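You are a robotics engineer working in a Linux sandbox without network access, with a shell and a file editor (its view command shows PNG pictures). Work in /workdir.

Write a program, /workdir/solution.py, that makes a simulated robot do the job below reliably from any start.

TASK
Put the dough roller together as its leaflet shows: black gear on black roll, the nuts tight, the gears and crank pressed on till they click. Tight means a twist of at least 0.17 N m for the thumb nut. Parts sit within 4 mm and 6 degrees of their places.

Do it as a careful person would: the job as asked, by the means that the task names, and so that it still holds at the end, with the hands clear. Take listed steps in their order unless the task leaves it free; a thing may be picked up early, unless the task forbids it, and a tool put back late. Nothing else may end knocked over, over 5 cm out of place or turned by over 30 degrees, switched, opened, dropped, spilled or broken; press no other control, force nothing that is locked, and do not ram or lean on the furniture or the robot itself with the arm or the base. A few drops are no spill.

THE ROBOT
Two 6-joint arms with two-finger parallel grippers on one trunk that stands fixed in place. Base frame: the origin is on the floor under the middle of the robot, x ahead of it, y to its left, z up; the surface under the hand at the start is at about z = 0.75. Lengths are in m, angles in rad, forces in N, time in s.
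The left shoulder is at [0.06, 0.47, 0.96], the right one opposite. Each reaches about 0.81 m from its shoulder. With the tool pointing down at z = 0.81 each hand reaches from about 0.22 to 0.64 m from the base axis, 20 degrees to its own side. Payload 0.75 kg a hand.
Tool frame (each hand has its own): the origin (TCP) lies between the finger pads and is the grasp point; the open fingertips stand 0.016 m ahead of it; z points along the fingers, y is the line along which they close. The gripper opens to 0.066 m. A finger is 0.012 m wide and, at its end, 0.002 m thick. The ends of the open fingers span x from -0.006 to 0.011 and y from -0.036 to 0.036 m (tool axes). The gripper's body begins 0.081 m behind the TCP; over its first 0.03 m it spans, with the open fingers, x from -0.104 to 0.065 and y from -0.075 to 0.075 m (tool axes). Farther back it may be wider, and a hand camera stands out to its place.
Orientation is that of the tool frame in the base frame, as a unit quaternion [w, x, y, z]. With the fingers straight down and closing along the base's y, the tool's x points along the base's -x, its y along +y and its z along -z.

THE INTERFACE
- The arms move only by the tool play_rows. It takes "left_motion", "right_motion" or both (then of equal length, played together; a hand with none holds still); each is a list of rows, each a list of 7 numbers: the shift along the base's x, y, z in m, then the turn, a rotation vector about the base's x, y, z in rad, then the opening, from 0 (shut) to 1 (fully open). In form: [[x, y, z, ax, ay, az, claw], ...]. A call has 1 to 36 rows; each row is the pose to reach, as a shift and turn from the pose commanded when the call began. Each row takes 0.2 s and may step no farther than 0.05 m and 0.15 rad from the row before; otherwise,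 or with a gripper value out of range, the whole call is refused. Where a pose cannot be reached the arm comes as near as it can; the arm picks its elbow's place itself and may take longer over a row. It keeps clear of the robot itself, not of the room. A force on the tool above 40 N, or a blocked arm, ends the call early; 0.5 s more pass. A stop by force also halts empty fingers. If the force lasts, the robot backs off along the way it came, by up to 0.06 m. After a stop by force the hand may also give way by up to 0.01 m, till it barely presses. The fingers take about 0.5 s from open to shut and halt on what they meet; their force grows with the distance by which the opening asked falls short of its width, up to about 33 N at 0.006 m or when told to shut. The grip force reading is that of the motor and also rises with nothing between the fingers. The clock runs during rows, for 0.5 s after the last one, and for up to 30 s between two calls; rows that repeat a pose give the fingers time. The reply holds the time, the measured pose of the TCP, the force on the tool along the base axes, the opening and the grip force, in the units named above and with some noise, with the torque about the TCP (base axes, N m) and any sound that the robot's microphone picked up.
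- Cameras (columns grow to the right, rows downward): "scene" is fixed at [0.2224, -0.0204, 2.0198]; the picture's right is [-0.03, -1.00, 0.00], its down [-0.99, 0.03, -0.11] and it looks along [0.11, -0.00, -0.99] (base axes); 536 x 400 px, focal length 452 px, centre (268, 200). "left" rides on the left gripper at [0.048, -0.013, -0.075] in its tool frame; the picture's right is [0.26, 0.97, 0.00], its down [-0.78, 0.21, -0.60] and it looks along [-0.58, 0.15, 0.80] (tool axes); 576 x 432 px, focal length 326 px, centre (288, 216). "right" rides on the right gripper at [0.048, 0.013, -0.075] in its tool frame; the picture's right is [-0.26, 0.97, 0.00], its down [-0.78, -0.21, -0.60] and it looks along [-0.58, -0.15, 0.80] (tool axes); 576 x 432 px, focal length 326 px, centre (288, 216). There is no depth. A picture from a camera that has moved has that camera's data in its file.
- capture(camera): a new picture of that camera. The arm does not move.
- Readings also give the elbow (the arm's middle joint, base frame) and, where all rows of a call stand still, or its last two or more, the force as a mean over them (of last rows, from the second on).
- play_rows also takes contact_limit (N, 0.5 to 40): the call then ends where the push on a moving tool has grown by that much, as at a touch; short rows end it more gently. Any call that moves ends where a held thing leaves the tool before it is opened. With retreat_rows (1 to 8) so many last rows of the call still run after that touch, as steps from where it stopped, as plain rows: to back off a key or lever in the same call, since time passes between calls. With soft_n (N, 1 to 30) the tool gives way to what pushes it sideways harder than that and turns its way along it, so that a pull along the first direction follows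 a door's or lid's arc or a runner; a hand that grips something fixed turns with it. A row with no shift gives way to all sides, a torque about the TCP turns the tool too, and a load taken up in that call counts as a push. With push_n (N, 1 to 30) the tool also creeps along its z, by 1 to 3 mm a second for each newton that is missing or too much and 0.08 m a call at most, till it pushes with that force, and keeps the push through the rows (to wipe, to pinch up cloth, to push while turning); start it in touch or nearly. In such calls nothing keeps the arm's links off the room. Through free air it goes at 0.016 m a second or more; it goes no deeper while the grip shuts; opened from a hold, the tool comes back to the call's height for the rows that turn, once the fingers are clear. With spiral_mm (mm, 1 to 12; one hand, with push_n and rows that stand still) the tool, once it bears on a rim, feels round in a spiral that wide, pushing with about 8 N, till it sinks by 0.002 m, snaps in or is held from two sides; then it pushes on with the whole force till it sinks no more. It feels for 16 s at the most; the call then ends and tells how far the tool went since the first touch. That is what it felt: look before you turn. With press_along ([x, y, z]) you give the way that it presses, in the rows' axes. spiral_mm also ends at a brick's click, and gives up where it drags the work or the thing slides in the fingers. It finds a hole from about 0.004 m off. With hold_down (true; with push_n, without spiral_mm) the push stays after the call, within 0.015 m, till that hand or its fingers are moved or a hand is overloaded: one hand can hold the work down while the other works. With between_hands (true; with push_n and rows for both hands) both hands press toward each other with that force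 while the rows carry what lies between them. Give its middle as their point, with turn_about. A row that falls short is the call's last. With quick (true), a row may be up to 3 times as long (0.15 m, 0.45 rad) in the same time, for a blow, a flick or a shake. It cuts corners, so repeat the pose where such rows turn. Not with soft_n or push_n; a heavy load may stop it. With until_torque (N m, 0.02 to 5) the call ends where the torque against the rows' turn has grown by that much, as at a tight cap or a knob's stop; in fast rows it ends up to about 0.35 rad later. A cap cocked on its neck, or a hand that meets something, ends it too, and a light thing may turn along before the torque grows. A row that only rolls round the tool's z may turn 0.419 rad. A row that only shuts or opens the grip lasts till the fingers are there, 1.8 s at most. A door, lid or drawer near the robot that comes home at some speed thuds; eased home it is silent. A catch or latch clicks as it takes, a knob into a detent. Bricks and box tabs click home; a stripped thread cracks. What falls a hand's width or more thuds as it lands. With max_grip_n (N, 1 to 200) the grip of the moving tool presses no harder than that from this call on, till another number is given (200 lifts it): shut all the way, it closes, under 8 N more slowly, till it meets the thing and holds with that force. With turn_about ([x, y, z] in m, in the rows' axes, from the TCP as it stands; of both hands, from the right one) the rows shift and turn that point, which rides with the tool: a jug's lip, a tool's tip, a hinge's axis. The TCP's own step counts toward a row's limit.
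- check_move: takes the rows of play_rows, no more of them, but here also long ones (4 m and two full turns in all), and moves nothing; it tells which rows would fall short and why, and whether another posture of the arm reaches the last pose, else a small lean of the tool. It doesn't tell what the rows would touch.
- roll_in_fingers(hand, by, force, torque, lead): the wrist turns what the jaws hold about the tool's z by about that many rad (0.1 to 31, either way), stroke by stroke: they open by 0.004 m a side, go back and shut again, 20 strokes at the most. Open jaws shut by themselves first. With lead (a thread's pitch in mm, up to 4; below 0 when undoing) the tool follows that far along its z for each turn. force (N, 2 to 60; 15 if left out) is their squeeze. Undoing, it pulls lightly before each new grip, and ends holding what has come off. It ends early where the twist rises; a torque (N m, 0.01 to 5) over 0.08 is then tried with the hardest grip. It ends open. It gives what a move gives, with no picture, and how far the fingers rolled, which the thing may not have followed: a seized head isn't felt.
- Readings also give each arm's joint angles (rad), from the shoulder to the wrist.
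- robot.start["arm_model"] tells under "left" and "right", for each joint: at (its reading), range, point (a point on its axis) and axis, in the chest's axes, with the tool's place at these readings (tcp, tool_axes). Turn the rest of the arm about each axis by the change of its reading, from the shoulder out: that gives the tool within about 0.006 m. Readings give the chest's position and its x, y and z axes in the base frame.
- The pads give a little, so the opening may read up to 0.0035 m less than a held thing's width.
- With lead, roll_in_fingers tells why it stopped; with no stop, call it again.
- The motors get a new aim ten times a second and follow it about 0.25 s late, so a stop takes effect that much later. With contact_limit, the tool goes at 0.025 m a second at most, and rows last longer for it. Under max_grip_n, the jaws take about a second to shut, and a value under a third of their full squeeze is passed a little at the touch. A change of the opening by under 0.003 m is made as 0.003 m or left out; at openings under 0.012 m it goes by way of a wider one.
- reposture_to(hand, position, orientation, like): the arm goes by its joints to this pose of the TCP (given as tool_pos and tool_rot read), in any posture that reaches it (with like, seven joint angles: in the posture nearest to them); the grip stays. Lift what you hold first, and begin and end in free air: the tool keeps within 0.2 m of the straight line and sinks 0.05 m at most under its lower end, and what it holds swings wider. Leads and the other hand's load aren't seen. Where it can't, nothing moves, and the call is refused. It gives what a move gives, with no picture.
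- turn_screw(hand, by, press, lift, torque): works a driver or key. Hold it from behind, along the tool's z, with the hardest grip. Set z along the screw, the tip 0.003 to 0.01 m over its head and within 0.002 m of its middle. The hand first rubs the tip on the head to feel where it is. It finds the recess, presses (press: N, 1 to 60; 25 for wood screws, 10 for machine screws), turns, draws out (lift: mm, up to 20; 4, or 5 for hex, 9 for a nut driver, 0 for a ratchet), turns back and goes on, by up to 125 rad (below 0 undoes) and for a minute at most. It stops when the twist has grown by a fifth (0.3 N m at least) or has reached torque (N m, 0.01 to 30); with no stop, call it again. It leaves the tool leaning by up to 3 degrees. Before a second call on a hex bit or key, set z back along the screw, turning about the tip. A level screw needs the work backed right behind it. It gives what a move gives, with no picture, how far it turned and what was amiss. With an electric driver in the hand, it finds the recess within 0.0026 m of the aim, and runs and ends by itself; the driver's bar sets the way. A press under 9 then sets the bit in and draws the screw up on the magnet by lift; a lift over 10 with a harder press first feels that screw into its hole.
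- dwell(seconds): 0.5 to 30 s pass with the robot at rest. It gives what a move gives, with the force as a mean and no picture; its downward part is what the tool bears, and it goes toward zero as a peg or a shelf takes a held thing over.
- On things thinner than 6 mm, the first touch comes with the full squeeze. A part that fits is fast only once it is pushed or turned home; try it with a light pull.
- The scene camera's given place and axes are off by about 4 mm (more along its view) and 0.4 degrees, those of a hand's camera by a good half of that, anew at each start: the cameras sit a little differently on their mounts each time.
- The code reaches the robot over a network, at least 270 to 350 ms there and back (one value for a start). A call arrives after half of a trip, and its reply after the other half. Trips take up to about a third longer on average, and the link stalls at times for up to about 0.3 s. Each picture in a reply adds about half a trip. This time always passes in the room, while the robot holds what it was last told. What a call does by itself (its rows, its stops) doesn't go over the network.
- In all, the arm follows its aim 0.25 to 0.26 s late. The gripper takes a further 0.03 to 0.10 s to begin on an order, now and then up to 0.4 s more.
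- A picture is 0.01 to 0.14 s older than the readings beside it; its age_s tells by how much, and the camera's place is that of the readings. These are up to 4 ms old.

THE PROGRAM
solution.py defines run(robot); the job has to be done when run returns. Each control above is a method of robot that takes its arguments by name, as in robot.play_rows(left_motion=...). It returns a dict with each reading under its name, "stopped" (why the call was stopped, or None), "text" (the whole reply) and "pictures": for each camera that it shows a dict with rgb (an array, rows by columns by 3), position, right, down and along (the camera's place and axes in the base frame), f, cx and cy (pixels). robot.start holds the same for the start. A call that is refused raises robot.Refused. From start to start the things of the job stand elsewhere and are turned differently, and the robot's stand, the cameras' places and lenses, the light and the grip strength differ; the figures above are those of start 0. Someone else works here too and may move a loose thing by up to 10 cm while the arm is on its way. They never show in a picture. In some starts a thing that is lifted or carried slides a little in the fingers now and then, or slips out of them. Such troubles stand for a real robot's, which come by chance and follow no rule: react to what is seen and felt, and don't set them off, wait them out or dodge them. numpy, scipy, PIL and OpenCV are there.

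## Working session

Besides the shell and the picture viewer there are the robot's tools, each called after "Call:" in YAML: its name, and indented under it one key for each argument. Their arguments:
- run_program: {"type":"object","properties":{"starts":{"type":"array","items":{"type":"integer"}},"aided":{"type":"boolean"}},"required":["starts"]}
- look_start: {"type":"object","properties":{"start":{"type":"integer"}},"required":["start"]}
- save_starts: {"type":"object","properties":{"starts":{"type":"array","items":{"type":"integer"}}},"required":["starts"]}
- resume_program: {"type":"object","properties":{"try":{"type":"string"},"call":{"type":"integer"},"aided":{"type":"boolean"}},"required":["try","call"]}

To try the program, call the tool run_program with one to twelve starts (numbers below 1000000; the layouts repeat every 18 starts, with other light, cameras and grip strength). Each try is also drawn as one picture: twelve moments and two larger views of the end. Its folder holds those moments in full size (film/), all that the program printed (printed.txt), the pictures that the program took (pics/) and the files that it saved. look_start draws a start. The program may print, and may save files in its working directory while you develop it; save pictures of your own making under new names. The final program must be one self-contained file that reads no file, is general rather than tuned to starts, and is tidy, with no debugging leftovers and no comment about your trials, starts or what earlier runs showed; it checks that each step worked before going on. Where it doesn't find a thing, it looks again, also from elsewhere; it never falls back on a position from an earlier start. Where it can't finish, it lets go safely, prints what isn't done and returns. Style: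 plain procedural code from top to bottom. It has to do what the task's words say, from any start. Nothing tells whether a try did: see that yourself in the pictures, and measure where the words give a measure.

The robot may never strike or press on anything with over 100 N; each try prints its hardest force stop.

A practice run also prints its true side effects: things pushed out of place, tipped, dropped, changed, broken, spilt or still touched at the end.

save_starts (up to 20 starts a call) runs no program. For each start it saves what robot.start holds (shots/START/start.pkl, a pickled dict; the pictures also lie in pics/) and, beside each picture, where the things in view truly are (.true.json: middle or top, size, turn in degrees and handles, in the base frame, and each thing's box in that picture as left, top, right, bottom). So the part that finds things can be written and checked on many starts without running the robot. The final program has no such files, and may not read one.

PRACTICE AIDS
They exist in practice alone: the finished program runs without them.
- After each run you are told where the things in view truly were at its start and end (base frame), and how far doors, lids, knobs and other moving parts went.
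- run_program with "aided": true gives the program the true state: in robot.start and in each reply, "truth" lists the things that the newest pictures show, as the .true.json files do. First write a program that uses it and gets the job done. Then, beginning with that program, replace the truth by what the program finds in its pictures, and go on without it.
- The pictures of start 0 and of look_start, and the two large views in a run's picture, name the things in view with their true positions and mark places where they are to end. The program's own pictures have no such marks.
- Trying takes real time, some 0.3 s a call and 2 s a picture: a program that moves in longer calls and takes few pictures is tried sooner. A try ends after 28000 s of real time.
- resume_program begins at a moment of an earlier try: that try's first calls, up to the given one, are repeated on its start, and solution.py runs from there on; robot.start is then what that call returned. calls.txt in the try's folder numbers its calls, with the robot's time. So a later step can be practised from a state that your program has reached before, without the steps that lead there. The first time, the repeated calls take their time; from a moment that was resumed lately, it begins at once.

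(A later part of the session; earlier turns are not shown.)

```bash
cd /workdir && cat src/30_kinematics.py src/40_vision.py
```

```text
# ---------------------------------------------------------------- the arms' geometry

LOW = np.array([-3.054, -1.815, 0.196, -3.054, -1.832, -3.054])
HIGH = np.array([3.054, 1.2217, 3.106, 3.054, 2.199, 3.054])
LINKS = np.array([[0, 0, 0], [0.0595, 0, 0.3], [0, 0, 0.2], [0, 0, 0.1], [0, 0, 0.1048], [0, 0, 0.095]])
# Spread of what is calibrated: joint offsets, bending under load, play in the gears, and the tool's seat.
CALIBRATION_SPREAD = np.r_[[0.03] * 6, 0.003, 0.003, 0.005, 0.02, 0.02, 0.02, [0.005] * 6, [0.0007] * 3, [0.004] * 3]
ARMS = {}


def turns(axis, angles):
    """Turns about one of the coordinate axes, for an array of angles."""
    R = np.zeros(np.shape(angles) + (3, 3))
    i, j = (axis + 1) % 3, (axis + 2) % 3
    R[..., axis, axis] = 1
    R[..., i, i] = R[..., j, j] = np.cos(angles)
    R[..., j, i] = np.sin(angles)
    R[..., i, j] = -R[..., j, i]
    return R


def poses(p, R):
    T = np.zeros(np.broadcast_shapes(np.shape(p)[:-1], np.shape(R)[:-2]) + (4, 4))
    T[..., :3, :3], T[..., :3, 3], T[..., 3, 3] = R, p, 1
    return T


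def chain(arm, q):
    """The flange pose and the joints' places and axes, for joint angles of any array shape."""
    p, R, places, axes = np.zeros(q.shape[:-1] + (3,)) + arm['shoulder'], np.eye(3), [], []
    for j, axis in enumerate((2, 1, 1, 2, 1, 2)):
        sign = arm['side'] if axis == 2 else 1
        R = R @ turns(axis, sign * q[..., j])
        places.append(p)
        axes.append(sign * R[..., axis])
        p = p + R @ LINKS[j]
    return poses(p, R), np.stack(places, -2), np.stack(axes, -2)


def gravity_load(arm, q):
    """The torque that the arm's weight puts on each joint."""
    T, P, A = chain(arm, q)
    masses = ((0.8, 0.35 * P[..., 1, :] + 0.65 * P[..., 2, :]), (0.3, P[..., 2:4, :].mean(-2)), (0.4, P[..., 3:5, :].mean(-2)),
              (0.1, P[..., 4:6, :].mean(-2)), (0.6, T[..., :3, :] @ (-0.01, 0, -0.11, 1)))
    load = np.zeros(q.shape)
    for last, (mass, centre) in enumerate(masses, 1):
        load += (np.arange(6) <= last) * np.sum(A * np.cross(centre[..., None, :] - P, -9.81 * mass * EZ), -1)
    return load


def joint_error(arm, q):
    """True joint angles less their readings."""
    x, load = arm['calibration'], gravity_load(arm, q)
    return x[:6] + x[6:12] * load + x[12:18] * np.tanh(load / 0.05)


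def tool_seat(arm):
    return pose(arm['calibration'][18:21], turn(arm['calibration'][21:]))


def tool_pose(arm, q):
    """Where the tool truly is at these joint readings."""
    return chain(arm, q + joint_error(arm, q))[0] @ tool_seat(arm)


def postures(arm, tools):
    """Joint readings for tool poses, with the wrist bent either way: (n, 2, 6); NaN where out of reach."""
    T = np.reshape(tools, (-1, 4, 4)) @ inv(tool_seat(arm))
    wrist = T[:, :3, 3] - 0.1998 * T[:, :3, 2] - arm['shoulder']
    upper, fore, kink = np.hypot(0.0595, 0.3), 0.3, np.arctan2(0.0595, 0.3)
    cosine = (norm(wrist) ** 2 - upper ** 2 - fore ** 2) / (2 * upper * fore)
    bend = np.arccos(np.clip(cosine, -1, 1))
    yaw = np.arctan2(wrist[:, 1], wrist[:, 0])
    lift = np.arctan2(norm(wrist[:, :2]), wrist[:, 2]) - np.arctan2(fore * np.sin(bend), upper + fore * np.cos(bend)) - kink
    M = np.swapaxes(turns(2, yaw) @ turns(1, lift + bend + kink), 1, 2) @ T[:, :3, :3]
    s = arm['side']
    q = np.stack([np.c_[s * yaw, lift, bend + kink, s * np.arctan2(k * M[:, 1, 2], k * M[:, 0, 2]),
                        k * np.arccos(np.clip(M[:, 2, 2], -1, 1)), s * np.arctan2(k * M[:, 2, 1], -k * M[:, 2, 0])] for k in (1, -1)], 1)
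    q = q - joint_error(arm, q - joint_error(arm, q))
    q[(cosine > 0.995)[:, None] | np.any((q < LOW + 0.06) | (q > HIGH - 0.06), -1)] = np.nan
    return q


def jacobian(arm, q, point):
    """How a point that rides on the tool shifts and turns with each joint."""
    _, P, A = chain(arm, q)
    return np.c_[np.cross(A, point - P), A].T


def joints_at(arm, q, flange, spreads):
    """Joint readings, which come rounded, sharpened by the reading of the flange's pose."""
    T = chain(arm, q)[0]
    J = jacobian(arm, q, T[:3, 3]) / spreads[1:, None]
    return q + np.linalg.solve(J.T @ J + np.eye(6) / spreads[0] ** 2, J.T @ (difference(flange, T) / spreads[1:]))


def camera_as_given(picture):
    u, _, v = np.linalg.svd(np.array([picture['right'], picture['down'], picture['along']]).T)
    return pose(picture['position'], u @ v)


def take_readings(reply):
    for hand, arm in ARMS.items():
        w, x, y, z = reply[hand + '_tool_rot']
        flange = pose(reply[hand + '_tool_pos'], Rotation.from_quat([x, y, z, w]).as_matrix())
        q = np.delete(reply[hand + '_joint angles'], 2)
        arm.update(q=joints_at(arm, q, flange, np.array([5e-4] + [5e-5] * 3 + [1e-3] * 3)), width=reply[hand + '_gripper_width'])


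def set_up_arms(start):
    for hand, s in (('left', -1), ('right', 1)):
        u, _, v = np.linalg.svd([[-0.2565 * s, -0.7754, -0.577], [0.9665, -0.2055 * s, -0.1533 * s], [0, -0.597, 0.8022]])
        ARMS[hand] = dict(hand=hand, side=s, shoulder=np.array([0.06, -0.47 * s, 0.96]), calibration=np.zeros(24),
                          mount=pose((0.0476, 0.0128 * s, -0.0745), u @ v), held=None, aim=None, claw=1.0, trim=np.zeros((2, 6)))
    take_readings(start)
    for hand, arm in ARMS.items():
        arm['given mount'] = inv(chain(arm, arm['q'])[0]) @ camera_as_given(start['pictures'][hand])


# ---------------------------------------------------------------- pictures

THINGS = []
CASTS = {}
SCENE_CALIBRATION = np.zeros(6)
DIRECTIONS = unit([(np.cos(2.39996 * k) * np.sqrt(1 - z * z), np.sin(2.39996 * k) * np.sqrt(1 - z * z), z)
                   for k, z in enumerate(np.linspace(-0.995, 0.995, 200))])


def project(view, points):
    """Pixels and depths of points in the base frame."""
    P = (points - view['T'][:3, 3]) @ view['T'][:3, :3]
    return P[..., :2] / np.maximum(P[..., 2:], 1e-3) * view['f'] + view['centre'], P[..., 2]


def pixels(image, uv):
    uv = np.asarray(uv, np.float32)
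    grid = uv if uv.ndim == 3 else uv[None]
    return cv2.remap(image, grid, None, cv2.INTER_LINEAR).reshape(uv.shape[:-1] + image.shape[2:])


def in_sight(view, points):
    """Whether points lie in the part of the picture that the robot itself leaves free."""
    uv, depth = project(view, points)
    ij = np.clip(uv + 0.5, 0, np.array(view['free'].shape[::-1]) - 1).astype(int)
    return (view['free'][ij[..., 1], ij[..., 0]] > 0) & (depth > 0.02)


def finger_poses(tool, width):
    """The second finger is the mirror image of the first."""
    return [tool @ np.diag([1, s, 1, 1]) @ pose((0, width / 2, 0)) for s in (1, -1)]


def paint_over(view, image, points, margin):
    """Blanks the convex outline of some points."""
    uv, depth = project(view, points)
    if np.sum(depth > 0.004) > 2:
        hull = cv2.convexHull(np.clip(uv[depth > 0.004], -5000, 5000).round().astype(np.int32))
        cv2.fillConvexPoly(image, hull, 0)
        cv2.polylines(image, [hull], True, 0, 2 * margin + 1)


def place_view(view):
    """Works out the camera's true pose and which pixels the robot itself leaves free."""
    arm = view['arm']
    view['free'] = np.pad(np.full(view['size'] - 6, 255, np.uint8), 3)
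    if arm:
        tool, finger = tool_pose(arm, view['joints'][arm['hand']]), KINDS['finger']
        view['T'] = tool @ arm['mount']
        for T in finger_poses(tool, view['width']):
            for solid in range(2):
                paint_over(view, view['free'], apply(T, finger['edge'][finger['source'][:, 0] == solid]), 3)
    else:
        view['T'] = nudged(view['given'], SCENE_CALIBRATION)
    for other in ARMS.values():
        if other is not arm:
            q = view['joints'][other['hand']]
            centres, radii = arm_balls(other, q + joint_error(other, q))
            for (u, v), depth, radius in zip(*project(view, centres), radii):
                if depth > radius + 0.02 and abs(u) + abs(v) < 5000:
                    cv2.circle(view['free'], (int(u), int(v)), int(1.1 * view['f'] * radius / depth), 0, -1)


def make_view(camera, picture):
    """A picture with its colour cast taken out, and where it was taken from."""
    arm = ARMS.get(camera)
    view = dict(arm=arm, f=picture['f'], centre=np.array([picture['cx'], picture['cy']]) - 0.5, given=camera_as_given(picture),
                size=np.array(picture['rgb'].shape[:2]), spread=(1.5 * MM, 0.0015))
    if arm:
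        arm['q'] = joints_at(arm, arm['q'], view['given'] @ inv(arm['given mount']), np.array([3e-3] + [5e-5] * 3 + [2e-4] * 3))
        view.update(width=arm['width'], spread=(0.7 * MM, 0.003))
    view['joints'] = {hand: ARMS[hand]['q'] for hand in ARMS}
    place_view(view)
    rgb = picture['rgb'].astype(np.float32) + 8
    logs = np.log(cv2.blur(rgb, (4, 4))[::4, ::4][view['free'][::4, ::4] > 0])
    tints, cast = logs - logs.mean(1, keepdims=True), CASTS.get(camera, np.zeros(3))
    for window in (0.12, 0.07) if camera in CASTS else (0.25, 0.12, 0.07):
        grey = (norm(tints - cast) < window) & (logs.mean(1) > 4.2)
        cast = np.median(tints[grey], 0) if grey.sum() > 200 else cast
    CASTS.setdefault(camera, cast)
    view['image'] = np.clip(cv2.GaussianBlur(np.sqrt(rgb / np.exp(cast)) * 15, (0, 0), 0.7) + 0.5, 0, 255).astype(np.uint8)
    view['level'] = np.exp(np.percentile(logs.mean(1), 65))
    return view


def arm_balls(arm, q):
    """Balls that roughly fill the arm and its gripper."""
    T, P, _ = chain(arm, q)
    shares = np.linspace(0, 1, 7)[:, None]
    links = [P[..., None, a, :] * (1 - shares) + P[..., None, b, :] * shares for a, b in ((1, 2), (2, 4))]
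    hand = np.array([(0, 0, -0.15, 1), (0, 0.045, -0.09, 1), (0, -0.045, -0.09, 1), (0.04, 0, -0.09, 1), (-0.065, 0, -0.125, 1),
                     (0, 0.03, -0.04, 1), (0, -0.03, -0.04, 1), (0, 0, -0.01, 1)])
    return np.concatenate(links + [hand @ np.swapaxes(T[..., :3, :], -1, -2)], -2), np.r_[[0.055] * 7, [0.045] * 12, [0.04] * 3]


def colour_share(view, samples, colour):
    """How far (0 to 1) samples of the picture show this colour."""
    def ramp(x, none, full):
        return np.clip((x - none) / (full - none), 0, 1)

    def hue_near(middle, width):
        return ramp(np.abs((hue - middle + 180) % 360 - 180), 1.4 * width, 0.7 * width)
    rgb = np.maximum((samples.astype(np.float32).reshape(-1, 1, 3) / 15) ** 2 - 5, 1) / np.float32(view['level'])
    hue, saturation, value = np.moveaxis(cv2.cvtColor(rgb, cv2.COLOR_RGB2HSV).reshape(samples.shape), -1, 0)
    if colour == 'teal':
        return hue_near(168, 25) * ramp(saturation, 0.1, 0.25)
    if colour == 'red':
        return hue_near(2, 14) * ramp(saturation, 0.35, 0.5)
    if colour == 'yellow':
        return hue_near(44, 14) * ramp(saturation, 0.55, 0.72)
    if colour == 'wood':
        return hue_near(33, 14) * ramp(saturation, 0.15, 0.3) * ramp(saturation, 0.75, 0.6)
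    if colour == 'black':
        return ramp(value, 0.7, 0.4) * ramp(saturation, 0.45, 0.3)
    if colour == 'white':
        return ramp(value, 0.9, 1.3) * ramp(saturation, 0.3, 0.18)
    return ramp(saturation, 0.3, 0.15)


def edge_strength(slope):
    return slope ** 2 / (slope ** 2 + 2.5 ** 2)


def unblocked(view, points, others):
    """Whether the camera has a free sight of each point, past the robot and past other things."""
    free, eye = in_sight(view, points), view['T'][:3, 3]
    for thing in others:
        back, shape = inv(thing['T']), thing['shape']
        rays, towards = unit(points - eye), apply(thing['T'], shape['middle']) - eye
        near = free & (norm(np.cross(rays, towards)) < shape['radius'])
        if near.any():
            free[near] = ~hidden(shape, apply(back, points[near]), apply(back, eye))
    return free


# ---------------------------------------------------------------- searching a picture for a shape

def evenly(index, count):
    return index[np.linspace(0, len(index) - 1, count).astype(int)] if len(index) else np.zeros(count, int)


def colour_probes(shape, eye, edges, margin):
    """Points that should show the shape's main colour, and points just beside its outline that should not."""
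    skin = np.flatnonzero((shape['colour'] == shape['tint']) & (np.sum(shape['normal'] * unit(eye - shape['skin']), 1) > 0.25))
    skin = shape['skin'][evenly(skin, 120)]
    edges = evenly(edges, 80)
    across = unit(np.cross(shape['tangent'][edges], eye - shape['edge'][edges])) * margin
    beside = np.vstack([shape['edge'][edges] + across, shape['edge'][edges] - across])
    far = beside + unit(beside - eye) * 2 * shape['radius']
    return skin[evenly(np.flatnonzero(~hidden(shape, skin, eye)), 40)], beside[evenly(np.flatnonzero(~hidden(shape, far, eye)), 30)]


def probes(shape, direction):
    """What to look for from one of the set directions: 90 edge points, their ways, 40 points inside and 30 outside."""
    if direction not in shape['probes']:
        eye = shape['middle'] + DIRECTIONS[direction] * max(0.3, 3 * shape['radius'])
        index, outline = visible_edges(shape, eye)
        ways = unit(np.cross(shape['tangent'][index], DIRECTIONS[direction]))
        shares = np.cumsum((1 + outline) * norm(np.cross(shape['tangent'][index], DIRECTIONS[direction]))
                           / np.sqrt(np.sum(np.abs(ways @ ways.T) > 0.85, 1) + 5))
        edges = index[np.searchsorted(shares, (np.arange(90) + 0.5) / 90 * shares[-1])]
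        inside, outside = colour_probes(shape, eye, index[outline], max(3 * MM, 0.12 * shape['radius']))
        shape['probes'][direction] = np.vstack([shape['edge'][edges], inside, outside,
                                                shape['edge'][edges] + MM * shape['tangent'][edges]]).astype(np.float32)
    return shape['probes'][direction]


def evidence_maps(view, near, size, colour):
    """The picture as the virtual camera near sees it: eight maps of edges by their direction, and one of the colour."""
    grid = np.stack(np.meshgrid(np.arange(size), np.arange(size)), -1)
    rays = np.dstack([(grid - near['centre']) / near['f'], np.ones((size, size))])
    uv = project(view, apply(near['T'], rays))[0]
    shrink = view['f'] / near['f']
    image = pixels(cv2.GaussianBlur(view['image'], (0, 0), 0.3 * shrink) if shrink > 1.5 else view['image'], uv).astype(np.float32)
    free = cv2.erode(pixels(view['free'], uv), np.ones((3, 3))) > 200
    dx, dy = cv2.Sobel(image, -1, 1, 0) / 8, cv2.Sobel(image, -1, 0, 1) / 8
    xx, xy, yy = (dx * dx).mean(2), (dx * dy).mean(2), (dy * dy).mean(2)
    strength, angle = edge_strength(np.sqrt(np.hypot(xx - yy, 2 * xy))) * free, np.arctan2(2 * xy, xx - yy)
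    maps = []
    for k in range(8):
        edges = cv2.GaussianBlur(cv2.dilate(strength * np.maximum(-np.cos(angle - k * np.pi / 4), 0) ** 2, np.ones((2, 2)), anchor=(0, 0)), (0, 0), 0.9)
        edges = cv2.blur(edges, (2, 2))
        maps.append(edges - 0.7 * cv2.blur(edges, (15, 15)) + 0.1 * ~free)
    maps.append(np.where(free, cv2.GaussianBlur(colour_share(view, image, colour), (0, 0), 0.8), 0.5))
    return np.array(maps, np.float32)


def scan(view, shape, guesses, reach, count):
    """The best of many guessed poses, each tried at all shifts across the line of sight up to reach: [(score, pose)]."""
    eye = view['T'][:3, 3]
    middles = guesses[:, :3, :] @ np.r_[shape['middle'], 1]
    along, distance = unit(middles.mean(0) - eye), norm(middles - eye).min()
    across = unit(np.cross(view['T'][:3, 1], along))
    pixel = max(distance / view['f'], shape['radius'] / (28 if shape['radius'] < 0.1 else 60))
    shift = int(reach / pixel) + 1
    half = int(1.3 * shape['radius'] / pixel) + 4
    near = dict(T=pose(eye, np.c_[across, np.cross(along, across), along]), f=distance / pixel, centre=np.full(2, half + shift))
    maps = evidence_maps(view, near, 2 * (half + shift) + 1, shape['tint'])
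    windows = np.lib.stride_tricks.sliding_window_view(maps, (2 * shift + 1,) * 2, (1, 2))
    weight = 0.3 if shape['tint'] in ('steel', 'white') else 0.6
    weights = np.r_[[1 / 90] * 90, [weight / 40] * 40, [-weight / 30] * 30].astype(np.float32)
    directions = np.argmax(np.einsum('nji,nj->ni', guesses[:, :3, :3], eye - middles) @ DIRECTIONS.T, 1)
    found = []
    for direction in np.unique(directions):
        batch = guesses[directions == direction]
        uv = project(near, probes(shape, direction) @ np.swapaxes(batch[:, :3, :3], 1, 2) + batch[:, None, :3, 3])[0]
        ways = uv[:, 160:] - uv[:, :90]
        channels = np.c_[np.round(np.arctan2(ways[..., 1], ways[..., 0]) / (np.pi / 8)).astype(int) % 8, np.full((len(batch), 70), 8)]
        corners = np.clip(np.round(uv[:, :160]).astype(int) - shift, 0, 2 * half)
        for T, channel, corner in zip(batch, channels, corners):
            scores = weights @ windows[channel, corner[:, 1], corner[:, 0]].reshape(160, -1)
            found.append((scores.max(), T, np.array(divmod(scores.argmax(), 2 * shift + 1))[::-1] - shift))
    best = []
    for score, T, offset in sorted(found, key=lambda f: -f[0])[:40 * count]:
        T = nudged(T, np.r_[0, 0, 0, np.cross(along, unit(near['T'][:3, :3] @ np.r_[offset / near['f'], 1]))], eye)
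        if len(best) < count and all(mismatch(shape, T, other) > 4 * pixel for _, other in best):
            best.append((score, T))
    return best


def aligned(shape, T, like):
    """Of the poses that look the same as T, the one nearest to like."""
    if shape['round_about'] is not None:
        a, b = like[:3, :3] @ shape['round_about'], T[:3, :3] @ shape['round_about']
        axis = np.cross(a, b)
        return pose(T[:3, 3], turn(unit(axis + 1e-9 * like[:3, 1]) * np.arctan2(norm(axis), a @ b)) @ like[:3, :3])
    if shape['twofold'] and np.sum(T[:3, :2] * like[:3, :2]) < 0:
        return T @ np.diag([-1, -1, 1, 1])
    return T


def mismatch(shape, T, other):
    """How far the shape's corners lie apart between two poses, at the most."""
    return norm(apply(aligned(shape, T, other), shape['corners']) - apply(other, shape['corners'])).max()


# ---------------------------------------------------------------- fitting a shape's edges to pictures

def edges_in_view(view, shape, T, others):
    eye = apply(inv(T), view['T'][:3, 3])
    index, outline = visible_edges(shape, eye)
    keep = unblocked(view, apply(T, shape['edge'][index]), others)
    keep &= norm(np.cross(shape['tangent'][index], unit(eye - shape['edge'][index]))) > 0.25
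    index, outline = index[keep], outline[keep]
    gap = np.median(norm(np.diff(project(view, apply(T, shape['edge'][index]))[0], axis=0))) if len(index) > 1 else 3
    pick = evenly(np.arange(len(index)), min(len(index), 500, int(len(index) * gap / 3) + 1)) if len(index) else []
    return index[pick], outline[pick]


def edge_matches(view, shape, T, index, reach):
    """For each edge sample: the three strongest edges across it (offset, weight), and how it moves with the pose."""
    points = apply(T, shape['edge'][index])
    uv, depth = project(view, points)
    along = unit(project(view, points + shape['tangent'][index] @ T[:3, :3].T * 1e-4)[0] - uv)
    across = along[:, ::-1] * (-1, 1)
    steps = np.arange(-reach - 1, reach + 1.1, 0.5)
    grid = uv[:, None] + across[:, None] * steps[:, None]
    profile = sum(pixels(view['image'], grid + k * along[:, None]).astype(np.float32) for k in (-1.5, 0, 1.5)) / 3
    slope = np.sqrt(np.mean((profile[:, 2:] - profile[:, :-2]) ** 2, 2)) * (pixels(view['free'], grid[:, 1:-1]) > 0)
    before, here, after = slope[:, :-2], slope[:, 1:-1], slope[:, 2:]
    weights = np.where((here > before) & (here >= after), edge_strength(here) * (0.3 + 0.7 * here / (here.max(1, keepdims=True) + 1e-6)), 0)
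    offsets = steps[2:-2] + np.clip(0.25 * (before - after) / np.minimum(before - 2 * here + after, -1e-6), -0.5, 0.5)
    best = np.argsort(-weights, 1)[:, :3]
    push = np.c_[across, -np.sum(across * (uv - view['centre']), 1) / view['f']] * (view['f'] / depth[:, None]) @ view['T'][:3, :3].T
    return np.take_along_axis(offsets, best, 1), np.take_along_axis(weights, best, 1), np.c_[push, np.cross(points - T[:3, 3], push)]


def lever(pivot, point):
    """Turns a nudge about the pivot into the same nudge about the point."""
    L = np.eye(6)
    L[:3, 3:] = np.cross(point - pivot, np.eye(3))
    return L


def camera_doubt(view, point, scale=1):
    """Covariance of a pose at this point that comes from the doubt about the camera's own pose."""
    L = lever(view['T'][:3, 3], point)
    return L @ np.diag(np.repeat(view['spread'], 3) ** 2) @ L.T * scale ** 2


def belief(spreads, R=np.eye(3)):
    """The information matrix of a pose with these spreads (three shifts, three turns) along the axes R."""
    A = np.kron(np.eye(2), R)
    return A @ np.diag(np.array(spreads, float) ** -2) @ A.T


def fit(views, shape, T, prior, reaches=(6, 4, 3, 2), others=(), doubt=1, expected=None):
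    """Refines a pose on the edges in some views. Each view may see it a little shifted, as its camera's pose is not exact."""
    expected = T if expected is None else expected
    seen, n = [T] * len(views), len(views)
    links = [np.linalg.inv(camera_doubt(view, T[:3, 3], doubt)) for view in views]
    for step, reach in enumerate(reaches):
        if step % 2 == 0:
            samples = [edges_in_view(view, shape, S, others)[0] for view, S in zip(views, seen)]
        matches = [edge_matches(view, shape, S, index, reach) if len(index) > 4 else None for view, S, index in zip(views, seen, samples)]
        base, pull = np.zeros((n + 1, 6, n + 1, 6)), np.zeros((n + 1, 6))
        base[n, :, n], pull[n] = prior + sum(links), prior @ difference(expected, T)
        for k, link in enumerate(links):
            base[k, :, k], base[k, :, n], base[n, :, k] = link, -link, -link
            pull[k] = link @ difference(T, seen[k])
            pull[n] -= pull[k]
        x = np.zeros((n + 1, 6))
        for width in np.maximum(reach * np.array([0.6, 0.45, 0.3, 0.25]), 0.7):
            H, g, informations = base.copy(), pull.copy(), np.zeros((n, 6, 6))
            for k, match in enumerate(matches):
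                if match:
                    offsets, weights, J = match
                    shares = weights * np.exp(-0.5 * ((offsets - (J @ x[k])[:, None]) / width) ** 2)
                    shares *= 0.4 / (shares.sum(1, keepdims=True) + 0.3)
                    informations[k] = J.T * shares.sum(1) @ J
                    H[k, :, k] += informations[k]
                    g[k] += J.T @ np.sum(shares * offsets, 1)
            x = np.linalg.solve(H.reshape(6 * n + 6, -1), g.ravel()).reshape(-1, 6)
        T, seen = nudged(T, x[n]), [nudged(S, move) for S, move in zip(seen, x)]
    hits = [np.max(m[1] * np.exp(-0.5 * (m[0] - (m[2] @ move)[:, None]) ** 2), 1) if m else np.zeros(0) for m, move in zip(matches, x)]
    return dict(T=T, seen=seen, informations=informations, counts=np.array([len(h) for h in hits]),
                edges=np.array([h.mean() if len(h) else 0 for h in hits]))


def colour_fit(view, shape, T, others):
    """How much of the shape's colour lies inside its outline, and how much beside it."""
    eye = apply(inv(T), view['T'][:3, 3])
    index, outline = visible_edges(shape, eye)
    shares = []
    for points in colour_probes(shape, eye, index[outline], 3.5 * norm(eye) / view['f']):
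        points = apply(T, points)
        points = points[unblocked(view, points, others)]
        shares.append(colour_share(view, pixels(view['image'], project(view, points)[0]), shape['tint']).mean() if len(points) > 3 else 0.5)
    return shares
```

```bash
cd /workdir && cat src/45_calibration.py src/50_finding.py src/55_clearance.py
```

```text
# ---------------------------------------------------------------- calibration

LYING_FLAT = [0.05, 0.05, 0.3 * MM, 0.0005, 0.0005, 0.3]


def find_mount(arm, views):
    """Finds where the camera sits on its gripper, from the outline of the fingers in the mean of some pictures."""
    tips = make_shape(mirrored([KINDS['finger']['solids'][0] + EY * views[0]['width'] / 2], 1), 1)
    image = np.mean([view['image'] for view in views], 0, np.float32)
    view = dict(views[0], image=image, T=arm['mount'], free=np.full(views[0]['size'], 255, np.uint8), spread=(1e-5, 1e-4))
    view['free'][260:] = view['free'][:, :4] = view['free'][:, -4:] = 0
    index, outline = edges_in_view(view, tips, np.eye(4), ())
    index = index[outline & (tips['edge'][index, 2] > -0.028)]
    edge, eye = tips['edge'][index], arm['mount'][:3, 3]
    outward = unit(np.cross(tips['tangent'][index], eye - edge)) * 0.7 * MM
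    outward *= np.sign(np.sum(outward * tips['sides'][index].sum(1), 1))[:, None]
    shifts = (np.indices((13, 9, 13)).reshape(3, -1).T - (6, 4, 6)) * 1.2 * MM
    outside, inside = (pixels(image.mean(2), project(view, edge + s * outward + shifts[:, None])[0]) for s in (1, -1))
    contrast = np.mean(np.clip(outside - inside, -30, 30) * (inside > 0), 1)
    found = fit([view], tips, pose(shifts[contrast.argmax()]), belief([0.003] * 3 + [0.003] * 3), (6, 4, 3, 2))
    arm['mount'] = inv(found['T']) @ arm['mount']
    for view in views:
        place_view(view)


def sightings_of(thing, views, found, least=0.3):
    return [dict(thing=thing, view=view, in_camera=inv(view['T']) @ seen, information=information)
            for view, seen, information, edges, count in zip(views, found['seen'], found['informations'], found['edges'], found['counts'])
            if edges > least and count > 25]


def calibrate(sightings, views):
    """Adjusts both arms' errors, the scene camera and the landmarks' poses till all sightings agree."""
    landmarks = list({id(s['thing']): s['thing'] for s in sightings}.values())
    slots = {id(thing): 54 + 6 * k for k, thing in enumerate(landmarks)}
    for tolerance in (1e5, 1e3, 100, 20, 10, 10):
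        spreads = np.r_[CALIBRATION_SPREAD, CALIBRATION_SPREAD, 0.004, 0.004, 0.008, [0.007] * 3, LYING_FLAT * len(landmarks)]
        levels = [np.r_[0, 0, t['T'][2, 3] - TABLE_Z, np.cross(EZ, t['T'][:3, 2])] for t in landmarks]
        H = np.diag(spreads ** -2)
        g = -H @ np.concatenate([ARMS['left']['calibration'], ARMS['right']['calibration'], SCENE_CALIBRATION] + levels)
        for s in sightings:
            view, arm, J = s['view'], s['view']['arm'], np.zeros((6, len(g)))
            if arm:
                q = view['joints'][arm['hand']]
                tool, load = tool_pose(arm, q), gravity_load(arm, q)
                seen = tool @ arm['mount'] @ s['in_camera']
                by_joint, first = jacobian(arm, q + joint_error(arm, q), seen[:3, 3]), 12 + 12 * arm['side']
                J[:, first:first + 24] = np.c_[by_joint, by_joint * load, by_joint * np.tanh(load / 0.05),
                                               lever(tool[:3, 3], seen[:3, 3]) @ np.kron(np.eye(2), tool[:3, :3])]
            else:
                seen = nudged(view['given'], SCENE_CALIBRATION) @ s['in_camera']
                J[:, 48:54] = lever(view['T'][:3, 3], seen[:3, 3])
            J[:, slots[id(s['thing'])] + np.arange(6)] = -np.eye(6)
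            gap = difference(s['thing']['T'], seen)
            W = s['information'] @ np.linalg.inv(np.eye(6) + camera_doubt(view, seen[:3, 3]) @ s['information'])
            s['misfit'] = gap @ W @ gap
            W /= 1 + s['misfit'] / tolerance
            H += J.T @ W @ J
            g += J.T @ W @ gap
        x = np.linalg.solve(H, g)
        ARMS['left']['calibration'] += x[:24]
        ARMS['right']['calibration'] += x[24:48]
        SCENE_CALIBRATION[:] += x[48:54]
        for thing in landmarks:
            thing['T'] = nudged(thing['T'], x[slots[id(thing)]:][:6])
    for view in views:
        place_view(view)


def sight_frame(frame, view):
    """Finds the frame in a picture whose camera's pose is only roughly known."""
    eye, middle = view['T'][:3, 3], apply(frame['T'], frame['shape']['middle'])
    guesses = np.array([nudged(frame['T'], np.r_[(middle - eye) * farther, unit(middle - eye) * roll], middle)
                        for roll in np.linspace(-0.15, 0.15, 9) for farther in (-0.08, -0.04, 0, 0.04, 0.08)])
    fits = [fit([view], frame['shape'], T, belief([0.02] * 3 + [0.06] * 3), (9, 7, 5, 4, 3, 2))
            for _, T in scan(view, frame['shape'], guesses, 0.08, 3)]
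    return sightings_of(frame, [view], max(fits, key=lambda found: found['edges'][0]))


# ---------------------------------------------------------------- finding things on the table

SURE = 0.55
CELL = 0.003
MAP = np.stack(np.meshgrid(np.arange(0.2, 1.0, CELL), np.arange(-0.8, 0.65, CELL), [0.765], indexing='ij'), -1)[:, :, 0].astype(np.float32)


def things_named(*names):
    return [thing for thing in THINGS if thing['shape']['name'] in names]


def middle_of(thing):
    return apply(thing['T'], thing['shape']['middle'])


def lying_at(point, yaw):
    return poses(np.r_[point[:2], TABLE_Z], turns(2, yaw))


def floor_under(points):
    """The height of the table, a board or the frame's base under each point."""
    height = np.full(np.shape(points)[:-1], TABLE_Z)
    for thing in things_named('rack board', 'gear board', 'frame'):
        corner = thing['shape']['solids'][0].max((0, 1))
        height[np.all(np.abs(apply(inv(thing['T']), points)[..., :2]) < corner[:2], -1)] = TABLE_Z + corner[2]
    return height


def upright_turn(up):
    """The turn that brings this direction of a shape upward."""
    axis = np.cross(up, EZ)
    return turn(unit(axis + 1e-9 * EX) * np.arctan2(norm(axis), up @ EZ))


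def resting_turns(shape):
    """All the ways in which a loose thing may be turned."""
    ups = []
    for rest in shape['rests']:
        for tilt in np.radians((0,) + shape['tilts']):
            for a in np.linspace(0, 2 * np.pi, 1 if tilt == 0 else 8, endpoint=False):
                up = upright_turn(rest).T @ (np.sin(tilt) * np.cos(a), np.sin(tilt) * np.sin(a), np.cos(tilt))
                axis = shape['round_about']
                gaps = [norm(up - u) if axis is None else abs(np.arccos(up @ axis * 0.9999) - np.arccos(u @ axis * 0.9999)) for u in ups]
                gaps += [norm(up * (-1, -1, 1) - u) for u in ups if shape['twofold']]
                if min(gaps, default=1) > 0.7 * np.radians(shape['tilts'][0]):
                    ups.append(up)
    yaws = turns(2, np.radians(np.arange(0, 360, shape['yaw_step'])))
    return np.concatenate([yaws @ upright_turn(up) for up in ups])


def resting_poses(shape, turned, eye, spot, floor):
    """The shape turned in these ways, resting on the floor, with its middle on the line from the eye to the spot."""
    heights = floor - ((shape['corners'] - shape['middle']) @ turned[:, 2].T).min(0)
    middles = eye + (spot - eye) * ((heights - eye[2]) / (spot[2] - eye[2]))[:, None]
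    return poses(middles - turned @ shape['middle'], turned)


def unexplained(view, colour):
    """Where the picture shows this colour (for steel: sharp edges) outside the things already known."""
    image, free = view['image'], view['free'].copy()
    if colour in ('steel', 'white'):
        slope = np.hypot(cv2.Sobel(image, cv2.CV_32F, 1, 0), cv2.Sobel(image, cv2.CV_32F, 0, 1)).mean(2) / 8
        share = cv2.dilate(edge_strength(slope / 2), np.ones((3, 3))) * cv2.dilate(colour_share(view, image, 'steel'), np.ones((3, 3)))
    else:
        share = colour_share(view, image, colour)
    for thing in THINGS:
        for k, solid in enumerate(thing['shape']['solids']):
            corners = apply(thing['T'], solid)
            if thing['shape']['tint'] != 'wood':
                paint_over(view, free, corners.reshape(-1, 3), 3)
            elif colour in ('steel', 'white'):
                for side in range(4):
                    paint_over(view, free, (corners if k else corners[:, [side - 1, side]]).reshape(-1, 3), 3)
    return share, free


def clues(views, shape, count, margin=0.006):
    """The spots on the table that look most like this kind of thing."""
    total, weight = 0, 0.02
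    for view in views:
        share, free = unexplained(view, shape['tint'])
        uv, depth = project(view, MAP)
        rays = view['T'][:3, 3] - MAP
        sharpness = (pixels(free, uv) > 200) * (depth > 0.02) * np.minimum(MM * view['f'] / norm(rays), 1) * unit(rays)[..., 2] ** 4
        total, weight = total + sharpness * pixels(share, uv), weight + sharpness
    evidence = (total / weight * on_table(MAP, margin)).astype(np.float32)
    evidence = cv2.GaussianBlur(evidence, (0, 0), min(0.45 * shape['radius'], 0.05) / CELL)
    spots = []
    for _ in range(count):
        peak = np.unravel_index(evidence.argmax(), evidence.shape)
        if evidence[peak] > 0.04:
            spots.append(MAP[peak].astype(float))
            evidence[norm(MAP - MAP[peak]) < 0.9 * shape['radius'] + 0.005] = 0
    return spots


def on_table(points, margin):
    x, y = points[..., 0] - TABLE['near'], points[..., 1] - TABLE['right']
    return (x > margin) & (x < TABLE['depth'] - margin) & (y > margin) & (y < TABLE['length'] - margin)


def best_views(views, spot, radius, count):
    """The views that show a spot best, each from another side than the ones before it."""
    around = spot + radius * np.c_[circle(0.8, sides=8), np.full(8, 0.2)]
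    rays = [view['T'][:3, 3] - spot for view in views]
    merits = np.array([unblocked(view, around, things_named('frame', 'leaflet', 'cover')).mean() ** 2 * view['f'] / norm(ray) * unit(ray)[2]
                       for view, ray in zip(views, rays)])
    chosen = []
    while len(chosen) < count and merits.max() > 20:
        k = merits.argmax()
        chosen.append(views[k])
        merits *= np.clip(norm(unit(rays) - unit(rays[k])) / 0.4, 0.3, 1)
        merits[k] = 0
    return chosen


def judge(views, shape, found, others):
    """Adds to a fit how well edges and colour bear it out."""
    shares = found['counts'] / max(found['counts'].sum(), 1)
    inside, beside = shares @ [colour_fit(view, shape, seen, others) for view, seen in zip(views, found['seen'])]
    colour = 0.4 + 0.6 * inside - 0.1 * beside if shape['tint'] == 'steel' else inside - 0.5 * beside
    found['quality'] = (shares @ found['edges']) * (0.5 + 0.5 * colour) * min(1, found['counts'].sum() / 30)
    return found


def examine(views, shape, spot, reach, others, floor=None):
    """The pose near a spot in which this kind of thing fits the views best."""
    views = best_views(views, spot, shape['radius'], 4)
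    if not views:
        return dict(quality=0)
    if 'turned' not in shape:
        shape['turned'] = resting_turns(shape)
    floor = floor_under(spot[None])[0] if floor is None else floor
    fits = []
    for view, count in zip(views, (4, 2)):
        guesses = resting_poses(shape, shape['turned'], view['T'][:3, 3], spot, floor)
        for _, T in scan(view, shape, guesses, reach, count):
            T = resting_poses(shape, T[None, :3, :3], view['T'][:3, 3], apply(T, shape['middle']), floor)[0]
            found = fit(views[:3], shape, T, belief([0.01] * 3 + [0.25] * 3), (8, 6, 4, 3), others)
            fits.append(judge(views[:3], shape, found, others))
    best = max(fits, key=lambda found: found['quality'])
    best = judge(views, shape, fit(views, shape, best['T'], belief([0.01] * 3 + [0.25] * 3), (5, 4, 3, 2), others), others)
    corners = apply(best['T'], shape['corners'])
    if not -0.006 < corners[:, 2].min() - min(floor, floor_under(corners).min()) < 0.03:
        best['quality'] *= 0.5
    return dict(best, views=views)


def find(views, name, wanted=1, spots=()):
    """The best places for so many things of a kind. Likely spots may be given to be tried first."""
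    shape, fits = KINDS[name], []
    for spot_list in (spots, None):
        for spot in clues(views, shape, wanted + 3) if spot_list is None else spot_list:
            if sum(found['quality'] > SURE for found in fits) >= wanted:
                break
            reach = 0.008 + 0.4 * shape['radius']
            found = examine(views, shape, spot, reach, THINGS)
            if 0.25 < found['quality'] < SURE:
                found = max(found, examine(views, shape, apply(found['T'], shape['middle']), reach, THINGS), key=lambda f: f['quality'])
            twins = [f for f in fits if found['quality'] > 0 and norm(apply(f['T'], shape['middle']) - apply(found['T'], shape['middle'])) < 0.015]
            if found['quality'] > max([f['quality'] for f in twins], default=0):
                fits = [f for f in fits if all(f is not twin for twin in twins)] + [found]
    return sorted(fits, key=lambda found: -found['quality'])[:wanted]


def find_table(views):
    """The table's near edge and its right end, where the wall is: the lines across which the pictures change most."""
    def line_score(points, across):
        total, count = 0, 1
        for view in views:
            a, b = (pixels(view['image'], project(view, points + s * across)[0]).astype(np.float32) for s in (-1, 1))
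            seen = in_sight(view, points - across) & in_sight(view, points + across) & (norm(points - view['T'][:3, 3]) < (0.7 if view['arm'] else 3))
            total, count = total + np.sum(seen * edge_strength(norm(a - b) / 5), 1), count + seen.sum(1)
        return total / (count + 20)
    xs, ys = np.arange(0.2, 0.42, MM), np.arange(-0.8, -0.55, MM)
    near = line_score(np.stack(np.broadcast_arrays(xs[:, None], np.linspace(-0.58, 0.4, 100), TABLE_Z), -1), 0.002 * EX)
    TABLE['near'] = xs[cv2.blur(near, (1, 3)).argmax()]
    ends = np.stack(np.broadcast_arrays(TABLE['near'] + np.linspace(0.02, 0.7, 70), ys[:, None], TABLE_Z), -1)
    right = line_score(ends, 0.002 * EY) + line_score(ends + TABLE['length'] * EY, 0.002 * EY)
    TABLE['right'] = ys[cv2.blur(right, (1, 3)).argmax()]


def find_landmark(scene, name, spot, reach, yaws):
    """Finds a big thing that stands flat on the table, near a spot of the scene picture."""
    shape = KINDS[name]
    guesses = lying_at(spot, np.radians(np.arange(-90 - yaws, -89 + yaws, shape['yaw_step'])))
    fits = []
    for _, T in scan(scene, shape, guesses, reach, 3):
        T = resting_poses(shape, T[None, :3, :3], scene['T'][:3, 3], apply(T, shape['middle']), TABLE_Z)[0]
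        T = lying_at(T[:3, 3], np.arctan2(T[1, 0], T[0, 0]))
        fits.append(judge([scene], shape, fit([scene], shape, T, belief(LYING_FLAT), (7, 5, 3, 2), doubt=3), ()))
    found = max(fits, key=lambda f: f['quality'])
    THINGS.append(dict(shape=shape, T=found['T'], state='fixed', quality=found['quality']))
    return THINGS[-1]


# ---------------------------------------------------------------- keeping clear of things

TIP = 0.0166
OPEN = 0.066
# A finger's section at some places along the tool's z: z, x from, x to, y from, y to (y counted from half the opening).
FINGER = np.array([(-81, -21, 21, 3, 24), (-58.1, -21, 21, 3, 24), (-58, -32, 28, 6, 30), (-45, -32, 28, 6, 30),
                   (-30, -20.9, 16.9, 5.4, 24.3), (16.6, -1.7, 8.1, 0, 1.64)]) * MM
BODY = np.array([[(-42, -75, -110), (25, 75, -81)], [(25, -36, -110), (66, 36, -72)], [(-104, -35, -152), (40, 35, -98)],
                 [(-34, -34, -215), (34, 34, -110)]]) * MM


def hand_points(width):
    """Points on the fingers (the first 48) and on the gripper's body, in tool axes."""
    fingers = [(x, s * (y + width / 2), row[0]) for row in FINGER[::-1] for s in (1, -1) for x in row[1:3] for y in row[3:]]
    shares = np.indices((3, 3, 2)).reshape(3, -1).T / (2, 2, 1)
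    return np.vstack([fingers] + [low + shares * (high - low) for low, high in BODY])


def hand_gap(points, width):
    """About how far each point (tool axes) lies from the gripper. The body counts as a little bigger than it is."""
    x, y, z = points[..., 0], np.abs(points[..., 1]) - width / 2, points[..., 2]
    x0, x1, y0, y1 = (np.interp(z, FINGER[:, 0], FINGER[:, k]) for k in range(1, 5))
    gap = np.maximum.reduce([0.93 * (x0 - x), 0.97 * (x - x1), y0 - y, 0.9 * (y - y1), z - TIP, FINGER[0, 0] - z])
    for low, high in BODY:
        gap = np.minimum(gap, np.maximum(low - points, points - high).max(-1) - 0.003)
    return gap


def room_gap(points):
    """How far points lie from the table, the boards, the wall, the leaflet and the robot's own platform."""
    gap = np.minimum.reduce([points[..., 2] - floor_under(points), points[..., 1] - TABLE['right'] - 0.002,
                             np.maximum(points[..., 0] - 0.19, points[..., 2] - 0.845)])
    for thing in things_named('leaflet'):
        gap = np.minimum(gap, depth_outside(thing['shape'], apply(inv(thing['T']), points).reshape(-1, 3)).reshape(gap.shape) - 0.012)
    return gap


def cloud_of(shape):
    """Points about 3 mm apart on a shape, without the flat top of a board."""
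    if 'cloud' not in shape:
        points = np.vstack([shape['edge'], shape['skin']])
        points = points[points[:, 2] > {'rack board': 8.1 * MM, 'gear board': 8.1 * MM, 'frame': 11.6 * MM}.get(shape['name'], -1)]
        shape['cloud'] = points[np.unique(np.floor(points / 0.003), axis=0, return_index=True)[1]]
    return shape['cloud']


def obstacles(*ignored):
    """Points on all things that stand or lie on the table."""
    return np.vstack([np.zeros((1, 3))] + [apply(thing['T'], cloud_of(thing['shape'])) for thing in THINGS if thing['state'] != 'held'
                                           and thing['shape']['name'] != 'leaflet' and all(thing is not other for other in ignored)])


def other_arm(arm):
    return ARMS['left' if arm['hand'] == 'right' else 'right']


def clearance(arm, qs, width, cloud, load=None, alone=False):
    """The least gap at each posture between the arm and all else. load is (shape, its pose in tool axes)."""
    qs = np.reshape(qs, (-1, 6))
    true, outline = qs + joint_error(arm, qs), hand_points(width)
    tools = chain(arm, true)[0] @ tool_seat(arm)
    placed = outline @ np.swapaxes(tools[:, :3, :3], 1, 2) + tools[:, None, :3, 3]
    gaps = (room_gap(placed) + np.r_[[0.001] * 8, [0] * 40, [-0.004] * 72]).min(1)
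    balls, radii = arm_balls(arm, true)
    gaps = np.minimum(gaps, (room_gap(balls[:, 3:14]) - radii[3:14]).min(1))
    own = np.c_[norm(placed[..., :2] - arm['shoulder'][:2]).ravel() - 0.11, placed[..., 2].ravel() - 1.02].max(1)
    gaps = np.minimum(gaps, own.reshape(len(qs), -1).min(1))
    if not alone:
        other = other_arm(arm)
        theirs = arm_balls(other, other['q'] + joint_error(other, other['q']))[0]
        gaps = np.minimum(gaps, (norm(balls[:, :, None] - theirs) - radii - radii[:, None]).min((1, 2)))
    for k, (tool, points) in enumerate(zip(tools, placed)):
        near = cloud[np.all((cloud > points.min(0) - 0.03) & (cloud < points.max(0) + 0.03), 1)]
        gaps[k] = min(gaps[k], hand_gap(apply(inv(tool), near), width).min(initial=0.03))
        if load:
            shape, T = load[0], tool @ load[1]
            corners = apply(T, shape['corners'])
            near = cloud[np.all((cloud > corners.min(0) - 0.03) & (cloud < corners.max(0) + 0.03), 1)][::3]
            gaps[k] = min(gaps[k], room_gap(corners).min(), depth_outside(shape, apply(inv(T), near)).min(initial=0.03))
    return gaps


def joint_line(a, b, step=0.06):
    return a + np.linspace(0, 1, int(np.abs((b - a) * (1, 1, 1, 0.6, 0.6, 0.4)).max() / step) + 2)[:, None] * (b - a)


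def route(arm, goal, width):
    """Corners of a way through free air, by joints, from where the arm is to the goal; None if there is none."""
    cloud, start, load = obstacles(), arm['q'], arm['held'] and (arm['held']['shape'], arm['held']['in hand'])
    ends = clearance(arm, [start, goal], width, cloud, load) - 0.002

    def is_free(a, b):
        qs = joint_line(a, b)
        needed = np.minimum(0.022, np.min(ends + 0.04 * norm((qs[:, None] - [start, goal])[..., :5]), 1))
        return all(np.all(clearance(arm, qs[k::4], width, cloud, load) > needed[k::4]) for k in (2, 0, 1, 3) if k < len(qs))
    if is_free(start, goal):
        return [goal]
    rng = np.random.default_rng(0)
    raised = np.array([0, -1, 0.3, 0, 0.3, 0])
    for amount in (0.15, 0.3, 0.5):
        for corners in ([(start + goal) / 2 + amount * raised], [start + amount * raised, goal + amount * raised]):
            corners = list(np.clip(corners, LOW + 0.15, HIGH - 0.08)) + [goal]
            if all(is_free(a, b) for a, b in zip([start] + corners, corners)):
                return corners
    trees = [[start]], [[goal]]
    for attempt in range(150):
        mine, theirs = trees[attempt % 2], trees[1 - attempt % 2]
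        branch = mine[rng.integers(len(mine))]
        corner = np.clip(branch[-1] + rng.uniform(0, 0.4) * raised + rng.normal(0, rng.uniform(0.05, 0.5), 6), LOW + 0.15, HIGH - 0.08)
        if is_free(branch[-1], corner):
            mine.append(branch + [corner])
            for other in sorted(theirs, key=lambda b: norm(b[-1] - corner))[:2]:
                if is_free(corner, other[-1]):
                    way = mine[-1] + other[::-1]
                    return (way[::-1] if attempt % 2 else way)[1:]
    return None
```

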